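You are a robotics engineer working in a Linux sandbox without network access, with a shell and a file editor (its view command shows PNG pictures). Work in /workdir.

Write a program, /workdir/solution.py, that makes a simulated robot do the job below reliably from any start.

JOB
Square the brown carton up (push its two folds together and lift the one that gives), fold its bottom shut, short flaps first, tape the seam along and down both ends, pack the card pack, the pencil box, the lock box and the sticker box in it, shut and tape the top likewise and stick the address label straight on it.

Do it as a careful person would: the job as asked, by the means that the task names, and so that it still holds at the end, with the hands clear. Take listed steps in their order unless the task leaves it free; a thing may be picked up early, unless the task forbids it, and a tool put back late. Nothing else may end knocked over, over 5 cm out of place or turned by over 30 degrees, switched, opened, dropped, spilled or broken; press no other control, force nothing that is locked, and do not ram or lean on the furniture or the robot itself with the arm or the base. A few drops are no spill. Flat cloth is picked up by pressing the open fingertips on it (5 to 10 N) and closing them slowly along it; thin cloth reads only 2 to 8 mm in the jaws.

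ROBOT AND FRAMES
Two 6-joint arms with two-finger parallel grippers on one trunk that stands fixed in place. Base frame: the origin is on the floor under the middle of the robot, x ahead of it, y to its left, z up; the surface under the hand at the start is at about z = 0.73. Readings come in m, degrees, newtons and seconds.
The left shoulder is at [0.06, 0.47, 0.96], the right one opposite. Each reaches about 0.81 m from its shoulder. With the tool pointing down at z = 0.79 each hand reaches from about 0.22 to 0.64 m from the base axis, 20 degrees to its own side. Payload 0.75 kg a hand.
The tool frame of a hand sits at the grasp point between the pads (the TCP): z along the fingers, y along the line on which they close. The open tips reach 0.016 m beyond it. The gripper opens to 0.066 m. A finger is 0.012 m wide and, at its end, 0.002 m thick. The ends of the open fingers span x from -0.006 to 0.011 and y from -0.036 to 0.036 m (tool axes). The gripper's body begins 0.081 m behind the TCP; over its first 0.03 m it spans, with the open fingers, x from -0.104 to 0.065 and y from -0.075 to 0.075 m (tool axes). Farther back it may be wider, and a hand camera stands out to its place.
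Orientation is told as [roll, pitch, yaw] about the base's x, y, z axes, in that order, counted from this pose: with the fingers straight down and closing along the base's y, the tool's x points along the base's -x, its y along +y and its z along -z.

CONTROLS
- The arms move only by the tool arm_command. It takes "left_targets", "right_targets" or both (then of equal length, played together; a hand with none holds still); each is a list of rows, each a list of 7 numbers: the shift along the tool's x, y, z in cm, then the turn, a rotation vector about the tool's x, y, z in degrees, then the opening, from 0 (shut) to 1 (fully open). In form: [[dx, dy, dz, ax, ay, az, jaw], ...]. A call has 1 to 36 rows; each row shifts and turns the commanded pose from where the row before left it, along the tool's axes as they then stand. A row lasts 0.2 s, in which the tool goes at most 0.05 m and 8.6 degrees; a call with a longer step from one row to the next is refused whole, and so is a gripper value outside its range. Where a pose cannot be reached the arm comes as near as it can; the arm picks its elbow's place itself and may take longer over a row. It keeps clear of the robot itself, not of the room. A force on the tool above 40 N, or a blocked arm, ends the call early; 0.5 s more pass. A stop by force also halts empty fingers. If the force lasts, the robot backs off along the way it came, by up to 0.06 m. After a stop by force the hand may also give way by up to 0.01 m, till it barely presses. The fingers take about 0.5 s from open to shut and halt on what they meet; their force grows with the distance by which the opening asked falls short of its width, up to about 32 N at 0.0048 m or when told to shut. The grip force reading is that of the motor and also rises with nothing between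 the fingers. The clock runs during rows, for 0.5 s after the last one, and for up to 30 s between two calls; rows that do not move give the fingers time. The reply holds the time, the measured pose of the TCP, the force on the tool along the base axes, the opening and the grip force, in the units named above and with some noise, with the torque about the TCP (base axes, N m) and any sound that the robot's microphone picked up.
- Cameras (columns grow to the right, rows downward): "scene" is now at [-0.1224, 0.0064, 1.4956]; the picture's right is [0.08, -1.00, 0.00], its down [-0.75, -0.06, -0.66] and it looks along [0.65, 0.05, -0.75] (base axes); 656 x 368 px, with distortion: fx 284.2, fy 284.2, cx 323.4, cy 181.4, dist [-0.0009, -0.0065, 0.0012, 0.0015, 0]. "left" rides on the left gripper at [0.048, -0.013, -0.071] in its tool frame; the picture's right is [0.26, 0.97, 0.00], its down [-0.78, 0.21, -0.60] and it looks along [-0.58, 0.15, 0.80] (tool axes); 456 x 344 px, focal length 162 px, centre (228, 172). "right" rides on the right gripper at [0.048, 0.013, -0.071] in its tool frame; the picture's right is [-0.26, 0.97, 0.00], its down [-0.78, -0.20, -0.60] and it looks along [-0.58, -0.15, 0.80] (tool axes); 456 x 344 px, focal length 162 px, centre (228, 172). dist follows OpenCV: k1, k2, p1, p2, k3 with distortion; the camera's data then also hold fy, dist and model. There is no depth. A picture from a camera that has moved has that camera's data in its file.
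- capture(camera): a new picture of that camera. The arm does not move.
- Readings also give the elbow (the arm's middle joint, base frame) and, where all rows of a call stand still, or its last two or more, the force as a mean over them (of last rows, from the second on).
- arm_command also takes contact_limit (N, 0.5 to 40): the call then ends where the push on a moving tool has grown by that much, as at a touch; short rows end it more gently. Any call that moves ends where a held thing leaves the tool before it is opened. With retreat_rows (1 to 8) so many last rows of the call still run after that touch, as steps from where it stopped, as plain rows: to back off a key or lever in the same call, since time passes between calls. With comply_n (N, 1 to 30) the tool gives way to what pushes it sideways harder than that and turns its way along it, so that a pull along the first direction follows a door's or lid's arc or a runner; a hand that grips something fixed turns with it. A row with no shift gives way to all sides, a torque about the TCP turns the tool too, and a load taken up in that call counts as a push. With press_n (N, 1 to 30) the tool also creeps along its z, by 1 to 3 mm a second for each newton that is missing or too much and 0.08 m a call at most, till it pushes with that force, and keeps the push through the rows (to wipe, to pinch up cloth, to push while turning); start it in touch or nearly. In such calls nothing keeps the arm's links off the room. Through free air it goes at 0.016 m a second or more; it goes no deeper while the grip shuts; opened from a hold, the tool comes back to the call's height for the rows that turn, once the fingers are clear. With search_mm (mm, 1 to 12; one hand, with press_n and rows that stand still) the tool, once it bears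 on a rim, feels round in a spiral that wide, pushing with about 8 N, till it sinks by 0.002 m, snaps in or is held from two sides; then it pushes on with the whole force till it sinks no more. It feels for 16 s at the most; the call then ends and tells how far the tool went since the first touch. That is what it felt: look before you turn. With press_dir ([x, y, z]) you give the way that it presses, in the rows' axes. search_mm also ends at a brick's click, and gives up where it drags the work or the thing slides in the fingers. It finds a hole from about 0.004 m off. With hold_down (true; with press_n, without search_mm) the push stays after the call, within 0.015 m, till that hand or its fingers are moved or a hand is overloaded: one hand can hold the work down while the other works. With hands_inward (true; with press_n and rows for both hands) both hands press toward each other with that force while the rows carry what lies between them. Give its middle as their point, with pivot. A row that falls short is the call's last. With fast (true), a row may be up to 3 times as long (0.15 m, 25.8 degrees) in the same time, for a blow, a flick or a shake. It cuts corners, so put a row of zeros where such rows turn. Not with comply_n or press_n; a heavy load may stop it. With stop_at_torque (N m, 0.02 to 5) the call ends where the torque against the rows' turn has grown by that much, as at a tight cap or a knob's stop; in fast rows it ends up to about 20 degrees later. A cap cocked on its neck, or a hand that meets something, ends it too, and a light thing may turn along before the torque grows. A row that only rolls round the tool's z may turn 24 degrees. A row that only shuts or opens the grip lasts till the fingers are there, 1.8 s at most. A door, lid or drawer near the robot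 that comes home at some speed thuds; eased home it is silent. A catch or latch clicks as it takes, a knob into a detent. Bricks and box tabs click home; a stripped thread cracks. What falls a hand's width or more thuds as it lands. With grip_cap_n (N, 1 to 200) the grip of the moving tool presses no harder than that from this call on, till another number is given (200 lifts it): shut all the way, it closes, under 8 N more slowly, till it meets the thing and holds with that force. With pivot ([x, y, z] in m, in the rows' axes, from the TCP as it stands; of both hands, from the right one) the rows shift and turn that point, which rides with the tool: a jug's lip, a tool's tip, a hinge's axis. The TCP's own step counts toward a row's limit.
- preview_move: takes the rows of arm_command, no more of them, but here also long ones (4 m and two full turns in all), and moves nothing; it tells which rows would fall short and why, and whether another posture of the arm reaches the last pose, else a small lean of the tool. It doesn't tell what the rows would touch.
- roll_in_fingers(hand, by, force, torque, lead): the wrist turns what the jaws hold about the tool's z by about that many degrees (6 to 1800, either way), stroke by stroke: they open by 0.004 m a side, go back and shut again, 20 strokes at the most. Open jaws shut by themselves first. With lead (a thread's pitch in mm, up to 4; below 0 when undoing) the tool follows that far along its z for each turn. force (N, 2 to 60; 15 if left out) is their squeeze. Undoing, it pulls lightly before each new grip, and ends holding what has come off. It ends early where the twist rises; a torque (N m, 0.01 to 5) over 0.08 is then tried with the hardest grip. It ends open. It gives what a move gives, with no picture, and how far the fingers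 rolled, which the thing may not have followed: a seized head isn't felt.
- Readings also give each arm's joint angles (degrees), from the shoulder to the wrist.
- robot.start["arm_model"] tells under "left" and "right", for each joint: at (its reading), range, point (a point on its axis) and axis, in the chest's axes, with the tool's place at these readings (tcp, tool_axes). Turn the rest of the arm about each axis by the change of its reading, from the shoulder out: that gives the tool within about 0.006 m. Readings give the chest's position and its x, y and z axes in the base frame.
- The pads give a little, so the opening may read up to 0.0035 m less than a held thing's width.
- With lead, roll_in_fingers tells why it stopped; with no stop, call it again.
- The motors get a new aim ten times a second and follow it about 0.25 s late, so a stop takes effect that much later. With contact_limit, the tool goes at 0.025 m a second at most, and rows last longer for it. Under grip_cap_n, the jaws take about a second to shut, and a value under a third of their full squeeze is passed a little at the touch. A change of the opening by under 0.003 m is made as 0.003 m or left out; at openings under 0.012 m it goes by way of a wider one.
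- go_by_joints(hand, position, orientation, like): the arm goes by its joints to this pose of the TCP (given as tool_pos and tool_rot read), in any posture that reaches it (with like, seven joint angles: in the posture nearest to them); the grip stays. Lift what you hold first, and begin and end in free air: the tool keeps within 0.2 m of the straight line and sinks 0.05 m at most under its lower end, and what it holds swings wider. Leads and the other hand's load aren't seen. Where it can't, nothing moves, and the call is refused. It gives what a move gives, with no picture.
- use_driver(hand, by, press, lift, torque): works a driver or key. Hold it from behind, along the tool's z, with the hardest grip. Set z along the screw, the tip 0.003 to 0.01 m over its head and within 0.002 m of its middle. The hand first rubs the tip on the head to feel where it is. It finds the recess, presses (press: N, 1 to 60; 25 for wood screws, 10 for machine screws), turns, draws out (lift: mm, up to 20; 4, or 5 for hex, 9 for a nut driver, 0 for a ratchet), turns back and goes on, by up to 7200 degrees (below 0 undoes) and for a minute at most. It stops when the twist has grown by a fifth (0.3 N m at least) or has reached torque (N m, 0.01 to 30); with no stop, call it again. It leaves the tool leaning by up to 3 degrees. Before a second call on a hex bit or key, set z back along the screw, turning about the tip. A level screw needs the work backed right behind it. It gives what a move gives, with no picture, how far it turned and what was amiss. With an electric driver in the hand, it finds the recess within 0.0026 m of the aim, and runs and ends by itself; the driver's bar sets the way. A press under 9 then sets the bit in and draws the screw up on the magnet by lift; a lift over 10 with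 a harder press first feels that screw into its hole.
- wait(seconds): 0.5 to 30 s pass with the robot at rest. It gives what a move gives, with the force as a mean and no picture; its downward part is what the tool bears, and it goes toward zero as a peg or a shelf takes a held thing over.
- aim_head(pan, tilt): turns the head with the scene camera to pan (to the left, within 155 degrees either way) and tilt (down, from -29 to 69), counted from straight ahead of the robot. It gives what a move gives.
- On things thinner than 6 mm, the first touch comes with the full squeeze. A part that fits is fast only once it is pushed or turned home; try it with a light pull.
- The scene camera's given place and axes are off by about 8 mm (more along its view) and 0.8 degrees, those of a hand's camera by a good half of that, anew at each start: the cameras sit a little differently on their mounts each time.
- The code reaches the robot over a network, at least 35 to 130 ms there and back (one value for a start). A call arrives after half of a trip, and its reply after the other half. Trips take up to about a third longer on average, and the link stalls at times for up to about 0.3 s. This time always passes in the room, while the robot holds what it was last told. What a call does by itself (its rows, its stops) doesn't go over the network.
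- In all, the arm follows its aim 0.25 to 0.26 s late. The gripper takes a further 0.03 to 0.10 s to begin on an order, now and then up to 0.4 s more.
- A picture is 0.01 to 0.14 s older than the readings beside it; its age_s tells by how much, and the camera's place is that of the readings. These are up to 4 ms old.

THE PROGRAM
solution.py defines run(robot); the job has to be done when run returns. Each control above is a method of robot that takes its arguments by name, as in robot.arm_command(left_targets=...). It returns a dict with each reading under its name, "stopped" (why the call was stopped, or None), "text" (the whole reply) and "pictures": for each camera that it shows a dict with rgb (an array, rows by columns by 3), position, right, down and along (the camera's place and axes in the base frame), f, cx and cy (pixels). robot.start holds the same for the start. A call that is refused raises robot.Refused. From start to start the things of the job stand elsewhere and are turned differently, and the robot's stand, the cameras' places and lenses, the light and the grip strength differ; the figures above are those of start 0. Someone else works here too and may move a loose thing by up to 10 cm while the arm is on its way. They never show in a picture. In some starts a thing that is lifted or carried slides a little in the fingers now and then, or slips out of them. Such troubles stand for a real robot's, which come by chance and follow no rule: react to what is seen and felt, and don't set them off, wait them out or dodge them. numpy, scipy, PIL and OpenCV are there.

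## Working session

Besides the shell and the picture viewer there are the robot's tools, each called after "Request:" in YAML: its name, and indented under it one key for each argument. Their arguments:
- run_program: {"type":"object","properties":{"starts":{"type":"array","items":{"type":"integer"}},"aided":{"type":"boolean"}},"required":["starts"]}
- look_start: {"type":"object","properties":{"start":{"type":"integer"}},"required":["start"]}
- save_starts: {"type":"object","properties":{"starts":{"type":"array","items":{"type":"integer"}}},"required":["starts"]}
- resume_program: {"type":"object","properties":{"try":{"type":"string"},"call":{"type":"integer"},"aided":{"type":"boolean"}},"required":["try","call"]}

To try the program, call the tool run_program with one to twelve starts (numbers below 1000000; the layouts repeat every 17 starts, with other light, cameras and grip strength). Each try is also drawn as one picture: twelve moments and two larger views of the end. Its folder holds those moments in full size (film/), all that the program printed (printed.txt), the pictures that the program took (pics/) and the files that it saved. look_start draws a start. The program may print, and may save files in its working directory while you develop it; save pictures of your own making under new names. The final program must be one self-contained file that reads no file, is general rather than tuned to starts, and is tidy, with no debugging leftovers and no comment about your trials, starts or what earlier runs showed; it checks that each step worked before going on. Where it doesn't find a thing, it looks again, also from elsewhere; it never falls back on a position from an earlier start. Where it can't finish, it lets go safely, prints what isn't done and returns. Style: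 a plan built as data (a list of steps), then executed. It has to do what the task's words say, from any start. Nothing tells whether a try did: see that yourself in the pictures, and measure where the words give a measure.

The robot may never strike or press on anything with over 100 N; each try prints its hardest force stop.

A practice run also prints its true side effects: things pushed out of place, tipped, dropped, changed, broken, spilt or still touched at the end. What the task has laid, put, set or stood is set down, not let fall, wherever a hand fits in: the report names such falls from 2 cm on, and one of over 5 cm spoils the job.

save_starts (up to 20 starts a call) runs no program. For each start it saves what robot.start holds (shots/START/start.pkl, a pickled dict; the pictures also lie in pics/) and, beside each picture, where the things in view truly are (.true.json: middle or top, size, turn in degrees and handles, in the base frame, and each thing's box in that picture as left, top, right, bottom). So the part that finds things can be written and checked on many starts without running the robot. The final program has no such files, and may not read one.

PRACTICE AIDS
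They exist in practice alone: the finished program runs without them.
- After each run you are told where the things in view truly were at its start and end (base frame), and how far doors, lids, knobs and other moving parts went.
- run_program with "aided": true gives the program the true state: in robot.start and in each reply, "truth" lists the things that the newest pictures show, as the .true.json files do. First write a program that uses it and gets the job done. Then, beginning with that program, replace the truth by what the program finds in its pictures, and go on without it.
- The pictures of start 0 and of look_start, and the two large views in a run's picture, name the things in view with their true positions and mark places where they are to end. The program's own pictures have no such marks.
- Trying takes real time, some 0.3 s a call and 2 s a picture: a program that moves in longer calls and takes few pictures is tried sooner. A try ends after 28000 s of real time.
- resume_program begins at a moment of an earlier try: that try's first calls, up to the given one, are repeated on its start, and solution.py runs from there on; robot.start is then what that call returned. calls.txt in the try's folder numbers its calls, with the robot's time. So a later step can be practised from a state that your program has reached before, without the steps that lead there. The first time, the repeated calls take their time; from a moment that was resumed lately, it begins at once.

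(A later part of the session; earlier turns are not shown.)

```bash
cd /workdir && ls && ls dev && cat mk.sh rs.sh last.sh
```

```text
__pycache__
dev
last.sh
mk.sh
pics
rs.sh
runs
shots
show.py
solution.py
start0
tools_m.py
v
an_cam.py
an_fric.py
an_kp.py
an_kp2.py
an_tab.py
base.py
dump.py
e1.py
e10.py
e11.py
e12.py
e13.py
e14.py
e15.py
e16.py
e17.py
e18.py
e19.py
e2.py
e20.py
e21.py
e22.py
e23.py
e24.py
e25.py
e26.py
e27.py
e28.py
e29.py
e3.py
e30.py
e31.py
e32.py
e33.py
e34.py
e35.py
e36.py
e37.py
e38.py
e39.py
e39b.py
e4.py
e5.py
e6.py
e7.py
e8.py
e9.py
fake.py
g.py
kin.py
layouts.py
lib0.py
lib1.py
mot.py
vis0.py
#!/bin/bash
cd /workdir; cat dev/lib1.py dev/kin.py dev/mot.py "$@" > solution.py; python3 -m py_compile solution.py
#!/bin/bash
# rs.sh RUN CALL files... : build solution.py with the Bot state of that call
cd /workdir; r=$1; c=$2; shift 2; ./mk.sh "$@"
python3 - <<PY
import pickle,base64,glob
m=pickle.load(open(glob.glob('runs/$r*')[0]+'/marks.pkl','rb'))[$c]
open('solution.py','a').write('\nINIT=%r\n'%base64.b64encode(m).decode())
PY
#!/bin/bash
d=$(ls -d /workdir/runs/* | sort -t/ -k4 -n | tail -1); cat $d/printed.txt | sed 's/ M \[[^]]*\]//; s/ tNone//; s/  */ /g; s/\[ /[/g; s/ \]/]/g' | cut -c1-${1:-200}
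```

```bash
cd /workdir && cat dev/lib1.py dev/kin.py dev/mot.py dev/g.py dev/base.py
```

```text
import numpy as np, cv2, json, pickle, time
from scipy.spatial.transform import Rotation as Rot
R0=np.diag([-1.,1.,-1.])
def rpy(r,p,y): return Rot.from_euler('xyz',[r,p,y],degrees=True).as_matrix()@R0
def torpy(R): return Rot.from_matrix(R@R0).as_euler('xyz',degrees=True)
def pose(r,h): return np.array(r[h+'_tool_pos']), rpy(*r[h+'_tool_rot'])
def seg(p0,Ra,p1,Rb,jaw,step=0.04,ang=8.0,n=None):
    rv=Rot.from_matrix(Ra.T@Rb).as_rotvec()
    n=n or max(1,int(np.ceil(max(np.linalg.norm(p1-p0)/step,np.degrees(np.linalg.norm(rv))/ang))))
    rows=[];R=Ra
    for i in range(n):
        d=R.T@(p1-p0)/n
        rows.append([*(d*100),*(np.degrees(rv)/n),jaw]); R=R@Rot.from_rotvec(rv/n).as_matrix()
    return [[float(x) for x in r] for r in rows]
class Log:
    def __init__(s,robot):
        s.robot=robot; s.items=[('start',{},s.strip(robot.start))]; s.Refused=robot.Refused; s.start=robot.start; s.t0=time.time()
    def strip(s,r):
        r=dict(r); r['pictures']={c:{k:v for k,v in p.items() if k!='rgb'} for c,p in r.get('pictures',{}).items()}
        return r
    def __getattr__(s,n):
        def f(**k):
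            r=getattr(s.robot,n)(**k); s.items.append((n,k,s.strip(r))); return r
        return f
    def save(s):
        pickle.dump(s.items,open('log.pkl','wb'))
SIDE={'left':-1.0,'right':1.0}
UPPER,FORE,HAND,BEND=0.3059,0.3,0.1997,11.31
LIM=np.array([[-175,175],[-104,70],[2,158],[-175,175],[-105,126],[-175,175]],float)
def Rx(a): a=np.radians(a);c,s=np.cos(a),np.sin(a); return np.array([[1,0,0],[0,c,-s],[0,s,c]])
def Ry(a): a=np.radians(a);c,s=np.cos(a),np.sin(a); return np.array([[c,0,s],[0,1,0],[-s,0,c]])
def Rz(a): a=np.radians(a);c,s=np.cos(a),np.sin(a); return np.array([[c,-s,0],[s,c,0],[0,0,1]])
def shoulder(h): return np.array([0.06,-0.47*SIDE[h],0.96])
def joints(r,h): return np.delete(np.array(r[h+'_joint angles'],float),2)
def chain(h,q):
    s=SIDE[h]; W=Rz(s*q[0]); p0=shoulder(h)
    el=p0+UPPER*(W@Ry(q[1]+BEND))[:,2]; F=W@Ry(q[1]+q[2]); wr=el+FORE*F[:,2]
    G=F@Rz(s*q[3])@Ry(q[4]); R=G@Rz(s*q[5])
    axes=np.array([[0,0,s],W[:,1],W[:,1],s*F[:,2],G[:,1],s*R[:,2]])
    return wr+HAND*R[:,2],R,np.array([p0,p0,el,wr,wr,wr]),axes
def fk(h,q): return chain(h,q)[:2]
def jac(h,q):
    p,R,pts,ax=chain(h,q)
    return np.vstack([np.cross(ax,p-pts).T,ax.T])
def wrap(a): return (np.asarray(a)+180.)%360.-180.
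def ik(h,p,R,near=None):
    """returns joints (or None) and margin to limits in degrees"""
    s=SIDE[h]; w=p-HAND*R[:,2]-shoulder(h); d=np.linalg.norm(w)
    c=(d*d-UPPER**2-FORE**2)/(2*UPPER*FORE)
    if c>1: return None,-(d-UPPER-FORE)*500-5
    e=np.degrees(np.arccos(c)); q1=np.degrees(np.arctan2(w[1],w[0]))
    a=np.degrees(np.arctan2(np.hypot(w[0],w[1]),w[2])-np.arctan2(FORE*np.sin(np.radians(e)),UPPER+FORE*c))
    q2,q3=a-BEND,e+BEND
    M=(Rz(q1)@Ry(q2+q3)).T@R
    q5=np.degrees(np.arccos(np.clip(M[2,2],-1,1))); q4=np.degrees(np.arctan2(M[1,2],M[0,2])); q6=np.degrees(np.arctan2(M[2,1],-M[2,0]))
    sols=[np.array([s*q1,q2,q3,s*q4,q5,s*q6]),np.array([s*q1,q2,q3,s*wrap(q4+180),-q5,s*wrap(q6+180)])]
    if near is None: q=sols[0]
    else:
        for q in sols: q[[3,5]]=near[[3,5]]+wrap(q[[3,5]]-near[[3,5]])
        q=min(sols,key=lambda q:np.abs(q-near).sum())
    return q,min((q-LIM[:,0]).min(),(LIM[:,1]-q).min(),e-10)
HULL=np.array([[x,y,z] for x,ys,zs in((.065,(-.03,.03),(-.055,-.09)),(-.104,(-.025,.025),(-.089,-.12)),(.02,(-.075,.075),(-.081,-.111)),(-.02,(-.075,.075),(-.081,-.111)),(.035,(-.035,.035),(-.14,-.2)),(-.035,(-.035,.035),(-.14,-.2))) for y in ys for z in zs])
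def plate(M):
    P=HULL@M[:3,:3].T+M[:3,3]; return np.maximum(P[:,0]-.185,P[:,2]-.86).min()
np.set_printoptions(precision=3,suppress=True,linewidth=190)
X,Y,Z=np.eye(3)
def unit(v): v=np.asarray(v,float); return v/np.linalg.norm(v)
def rotv(R): return Rot.from_matrix(R).as_rotvec(degrees=True)
def rotm(v): return Rot.from_rotvec(v,degrees=True).as_matrix()
def T(p=(0,0,0),R=np.eye(3)):
    M=np.eye(4); M[:3,:3]=R; M[:3,3]=p; return M
def inv(M): return T(-M[:3,:3].T@M[:3,3],M[:3,:3].T)
def app(M,p): return np.asarray(p,float)@M[:3,:3].T+M[:3,3]
def aim(z,y):
    z=unit(z); x=unit(np.cross(y,z)); return np.array([x,np.cross(z,x),z]).T
def mix(A,B,f): return T(A[:3,3]+(B[:3,3]-A[:3,3])*f,A[:3,:3]@rotm(rotv(A[:3,:3].T@B[:3,:3])*f))
def dist(A,B): return np.linalg.norm(A[:3,3]-B[:3,3]),np.linalg.norm(rotv(A[:3,:3].T@B[:3,:3]))
def sh(M,d): return T(M[:3,3]+np.asarray(d,float),M[:3,:3])
class Unreachable(Exception): pass
class Bot:
    def __init__(s,robot):
        s.robot=robot; s.marks={}; s.mem={}; s.r=robot.start; s.truth={}; s.note(robot.start)
        s.cmd={h:s.at(h) for h in SIDE}; s.jaw={h:min(1,s.r[h+'_finger_gap']/0.0659) for h in SIDE}; s.verbose=True; s.n=0
    def note(s,r):
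        if 'truth' in r:
            s.fresh={t['name']:t for t in r['truth']}; s.truth.update(s.fresh)
    def call(s,name,**k):
        r=getattr(s.robot,name)(**k); s.note(r); s.n+=1
        if 't' in r: s.r=r
        s.mark()
        for l in r['text'].split('\n'):
            if ':' not in l and l!='taken' or 'sound' in l or 'micro' in l or 'heard' in l: print('   !',l)
        return r
    def mark(s): s.marks[s.n]=pickle.dumps({k:v for k,v in s.__dict__.items() if k in('cmd','jaw','truth','fresh','n','mem')})
    def at(s,h): return T(*pose(s.r,h))
    def q(s,h): return joints(s.r,h)
    def force(s,h): return np.array(s.r[h+'_ft_force'])
    def gap(s,h): return s.r[h+'_finger_gap']
    def pic(s,c): return s.call('capture',camera=c)['pictures'][c]
    def play(s,paths,jaws=None,check=True,tag='',**opt):
        """paths: hand -> list of poses, one per row"""
        n=max(len(p) for p in paths.values()); jaws=jaws or {}
        paths={h:list(p)+[p[-1]]*(n-len(p)) for h,p in paths.items()}
        if check:
            for h,p in paths.items():
                q=s.q(h)
                for i,M in enumerate(p):
                    q2,m=ik(h,M[:3,3],M[:3,:3],q)
                    if m<0: raise Unreachable(f'{h} {tag} row {i}/{n} {M[:3,3]} {q2} {m:.1f}')
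                    q=q2
        for a in range(0,n,36):
            args={};before=dict(s.cmd)
            for h,p in paths.items():
                rows=[];M=s.cmd[h]; J=jaws.get(h,s.jaw[h]); J=[J]*n if np.isscalar(J) else list(J)+[J[-1]]*(n-len(J))
                for N,j in zip(p[a:a+36],J[a:a+36]):
                    D=inv(M)@N; rows.append([float(v) for v in (*D[:3,3]*100,*rotv(D[:3,:3]),j)]); M=N
                args[h+'_targets']=rows; s.cmd[h]=M; s.jaw[h]=rows[-1][6]
            r=s.call('arm_command',**args,**opt)
            for k in r:
                if 'out of reach' in k: h=k.split()[0]; print('   SHORT',h,r[k]); s.cmd[h]=s.at(h)
            if r['stopped']:
                if 'as was asked' not in r['stopped']: print('   STOP',r['stopped'][:90])
                for h,p in paths.items():
                    if 'now the measured' in r['stopped']: s.cmd[h]=s.at(h); continue
                    c=[before[h]]+p[a:a+36]; c=[mix(A,B,f) for A,B in zip(c,c[1:]) for f in np.linspace(0,1,11)]
                    s.cmd[h]=min(c,key=lambda M:np.dot(dist(M,s.at(h)),(1,0.002)))
                if 'held thing left' in r['stopped'] and not opt.get('contact_limit'):
                    k=a+int(r['stopped'].split('row ')[1].split()[0].strip(':'))-1
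                    rest={h:s.dense(h,[p[k]])+p[k+1:] for h,p in paths.items()}
                    return s.play(rest,{h:j if np.isscalar(j) else j[-1] for h,j in jaws.items()},check,tag,**opt)
                break
        s.mark()
        if s.verbose:
            for h in paths:
                f=lambda v:','.join(f'{x:.0f}' for x in v)
                print(f"#{s.n} {s.r['t']:.0f}s {tag} {h[0]} at {f(s.at(h)[:3,3]*1000)} err {f((s.at(h)-s.cmd[h])[:3,3]*1000)} F {f(s.force(h))} gap {s.gap(h)*1000:.1f} q {f(s.q(h))}")
        return not r['stopped']
    def dense(s,h,way,step=0.04,turn=8.):
        out=[];M=s.cmd[h]
        for N in way:
            d,a=dist(M,N); n=max(1,int(np.ceil(max(d/step,a/turn)-1e-6))); out+=[mix(M,N,(i+1)/n) for i in range(n)]; M=N
        return out
    def move(s,h,*way,step=0.04,turn=8.,jaw=None,hold=0,**opt):
        p=s.dense(h,way,step,turn); return s.play({h:p+[p[-1]]*hold},None if jaw is None else {h:jaw},**opt)
    def move2(s,L,R,step=0.04,turn=8.,jaws=None,hold=0,**opt):
        out={'left':[],'right':[]}; A,B=s.cmd['left'],s.cmd['right']
        for A2,B2 in zip(L,R):
            n=max(1,int(np.ceil(max(*np.divide(dist(A,A2),(step,turn)),*np.divide(dist(B,B2),(step,turn)))-1e-6)))
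            out['left']+=[mix(A,A2,(i+1)/n) for i in range(n)]; out['right']+=[mix(B,B2,(i+1)/n) for i in range(n)]; A,B=A2,B2
        return s.play({h:p+[p[-1]]*hold for h,p in out.items()},jaws,**opt)
    def jpath(s,h,M,like=None,step=0.04,turn=8.):
        q0=ik(h,s.cmd[h][:3,3],s.cmd[h][:3,:3],s.q(h))[0]; q1,m=ik(h,M[:3,3],M[:3,:3],like)
        if m<0: raise Unreachable(f'{h} {M[:3,3]} {q1} {m:.1f}')
        if q0 is None: q0=s.q(h)
        n=1
        while True:
            P=[T(*fk(h,q0+(q1-q0)*i/n)) for i in range(n+1)]
            if all(d<=step and a<=turn for d,a in(dist(A,B) for A,B in zip([s.cmd[h]]+P[1:],P[1:]))) and np.abs(q1-q0).max()/n<=10: return P[1:]
            n+=1
    def swing(s,h,M,like=None,jaw=None,step=0.04,turn=8.,**opt):
        return s.play({h:s.jpath(h,M,like,step,turn)},None if jaw is None else {h:jaw},check=False,**opt)
    def grip(s,h,j,rows=3,**opt): return s.play({h:[s.cmd[h]]*rows},{h:j},check=False,**opt)
    def state(s,tag=''):
        o=[]
        for n,t in s.fresh.items():
            if 'now' in t:
                if 'flap' in n and abs(t['now'])<1.5 or 'back wall' in n and 'brown carton left wall' in s.fresh or 'right wall' in n and 'brown carton left wall' in s.fresh: continue
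                o.append(''.join(w[0] for w in n.split()[2:]).upper()+f"={t['now']:.0f}")
            elif n in('brown carton','brown carton inside') or ('tape' in n and (n!='red tape gun' or t.get('tilt'))): o.append(f"{n.split()[-1]}{t.get('centre',t.get('top'))} y{t.get('yaw')} t{t.get('tilt','')}")
        print('   TRUE',tag,' '.join(sorted(o)))
def look_from(h,eye,target,up=Z):
    """tool pose that puts the hand camera at eye, looking at target a little below the fingertips"""
    s=SIDE[h]; a=unit(np.subtract(target,eye)); r=unit(np.cross(up,a)); C=np.array([r,np.cross(a,r),a]).T
    Ct=np.array([unit([-.26*s,.97,0]),unit([-.78,-.2*s,-.6]),unit([-.58,-.15*s,.8])]).T; u,_,v=np.linalg.svd(Ct); Ct=u@v
    R=C@Rx(-14)@Ct.T
    return T(np.array(eye)-R@[.048,.013*s,-.071],R)
def run(robot):
    robot=Log(robot); b=Bot(robot); robot.bot=b
    if 'INIT' in globals():
        import base64; b.__dict__.update(pickle.loads(base64.b64decode(INIT)))
    try: body(b)
    except Exception:
        import traceback; traceback.print_exc(file=__import__('sys').stdout)
    finally: robot.save(); pickle.dump(b.marks,open('marks.pkl','wb')); print('real',round(time.time()-robot.t0),' '*1800)
def true_gun(b,guess):
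    from scipy.optimize import least_squares
    g=b.fresh['red tape gun']; d=np.subtract(g['handles'][0],g['centre'])
    def res(v):
        R=rotm(v)@guess
        return np.r_[(R@[-.0937,-.017,0]-d)*1000,wrap(np.degrees(np.arctan2(R[1,0],R[0,0]))-g['yaw'])*np.hypot(R[0,0],R[1,0])*2,(np.degrees(np.arccos(R[2,2]))-g['tilt'])*2,v*.01]
    r=least_squares(res,np.zeros(3)); return T(g['centre'],rotm(r.x)@guess)
def flat_frame(b):
    w=b.truth['brown carton left wall']; c=b.truth['brown carton inside']; R=Rz(c['yaw']+90)
    return T(np.array([*c['top'][:2],0.73])+R@[0.04,0,0],R)
def tip(p,R,off=(0,0,.016)): return T(np.asarray(p,float)-R@off,R)
def snap(b,*cams):
    for c in cams or ['scene']: b.pic(c)
    b.state()

def touch(b,h,d,limit=6,step=.003,tag='touch'):
    hit=not b.move(h,sh(b.cmd[h],d),step=step,contact_limit=limit,tag=tag)
    return hit
def carton(b):
    """frame at the front wall's middle: x to the top flaps, y to the left wall"""
    c=b.truth['brown carton inside']; R=Rz(c['yaw']+90); return T(np.array([*c['top'][:2],0.73])+R@[0.04,0,0],R)

def wall(b):
    for n in('left wall','right wall'):
        if 'brown carton '+n in b.fresh: return b.fresh['brown carton '+n]['now']
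    return 180-b.fresh['brown carton back wall']['now']
def tube(b):
    """front wall frame of the lying tube, from the truth"""
    c=b.fresh.get('brown carton')
    return T([*c['centre'][:2],.73],Rz(c['yaw']+90)) if c else carton(b)
def stand(b):
    """frame of a standing carton from the truth: origin on the table under its middle, y along the seam, z up"""
    f=b.truth; g=lambda n:np.array(f['brown carton '+n]['centre'])
    l,r=g('left wall'),g('right wall'); y=unit((l-r)*[1,1,0])
    return T([*(l+r)[:2]/2,.73],np.array([np.cross(y,Z),y,Z]).T)
def other(q): return np.array([*q[:3],wrap(q[3]+180),-q[4],wrap(q[5]+180)])
def solve(h,M,near=None): return ik(h,M[:3,3],M[:3,:3],near)[0]
GIVE=np.array([.6,.22,.3,.9,.35,2.5])
def loaded(b,h,M,F,at=(0,0,0)):
    """command that leaves the tool at M while the force F acts on it at the tool point `at`"""
    q=solve(h,M,b.q(h)); F=np.asarray(F,float)
    return T(*fk(h,q-GIVE*(jac(h,q).T@np.r_[F,np.cross(M[:3,:3]@at,F)])))
def look(b,h,eye,target,low=.76,**k):
    s=SIDE[h]; a=unit(np.subtract(target,eye)); r=unit(np.cross(Z,a)); C=np.array([r,np.cross(a,r),a]).T
    Ct=np.array([unit([-.26*s,.97,0]),unit([-.78,-.2*s,-.6]),unit([-.58,-.15*s,.8])]).T; u,_,v=np.linalg.svd(Ct); Ct=u@v; best=[]
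    for roll in range(0,360,15):
        for up in(-14,-25):
            R=C@Rz(roll)@Rx(up)@Ct.T; M=T(np.array(eye)-R@[.048,.013*s,-.071],R); q,m=ik(h,M[:3,3],R)
            if m>5 and plate(M)>0 and app(M,HULL)[:,2].min()>low: best.append((np.abs(q-b.q(h)).max()-min(m,30),roll,up,M))
    b.swing(h,min(best)[3],jaw=1,**k)
RC=np.array([.141,-.05,0])
def gunpose(S,s,z,t,x=0):
    R=Rz(90)@np.array([-X,Z,Y]).T@Rz(-t)
    return S@T(np.array([x,-s,z])-R@RC,R)
def gstate(b,S,*cams):
    snap(b,*cams)
    if 'red tape gun' not in b.fresh: print('   no gun'); return
    G=true_gun(b,(b.at('right')@inv(b.mem['H']))[:3,:3]); H=inv(G)@b.at('right'); K=inv(S)@G
    print('   roller',(app(K,RC)*1000).round(0),'gx',K[:3,0],'gz',K[:3,2],'H',(H[:3,3]*1000).round(0),rotv(H[:3,:3]@Rz(180)@R0).round(0),[n for n in b.fresh if 'carton' not in n and 'tape' in n and 'gun' not in n]); return H
exec(open('/workdir/dev/lib1.py').read()+open('/workdir/dev/kin.py').read()+open('/workdir/dev/mot.py').read())
def trace(h,P,alt=False,show=4,tag=''):
    q=solve(h,P[0])
    if q is None: print(tag,h,'start unreachable',ik(h,P[0][:3,3],P[0][:3,:3])[1]); return -99
    if alt: q=other(q)
    ms=[];qs=[];jump=0
    for M in P:
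        q2,m=ik(h,M[:3,3],M[:3,:3],q); ms.append(m)
        if q2 is not None: jump=max(jump,np.abs(q2-q).max()); q=q2
        qs.append(q2)
    if show: print(tag,h[0],'alt' if alt else '   ',f'min {min(ms):.0f}@{int(np.argmin(ms))} jump {jump:.0f} plate {min(map(plate,P))*1000:.0f} low {min(app(M,HULL)[:,2].min() for M in P)*1000-730:.0f} |',' | '.join('none' if qs[i] is None else ','.join(f'{v:.0f}' for v in qs[i]) for i in np.linspace(0,len(P)-1,show).astype(int)))
    return min(ms)
```

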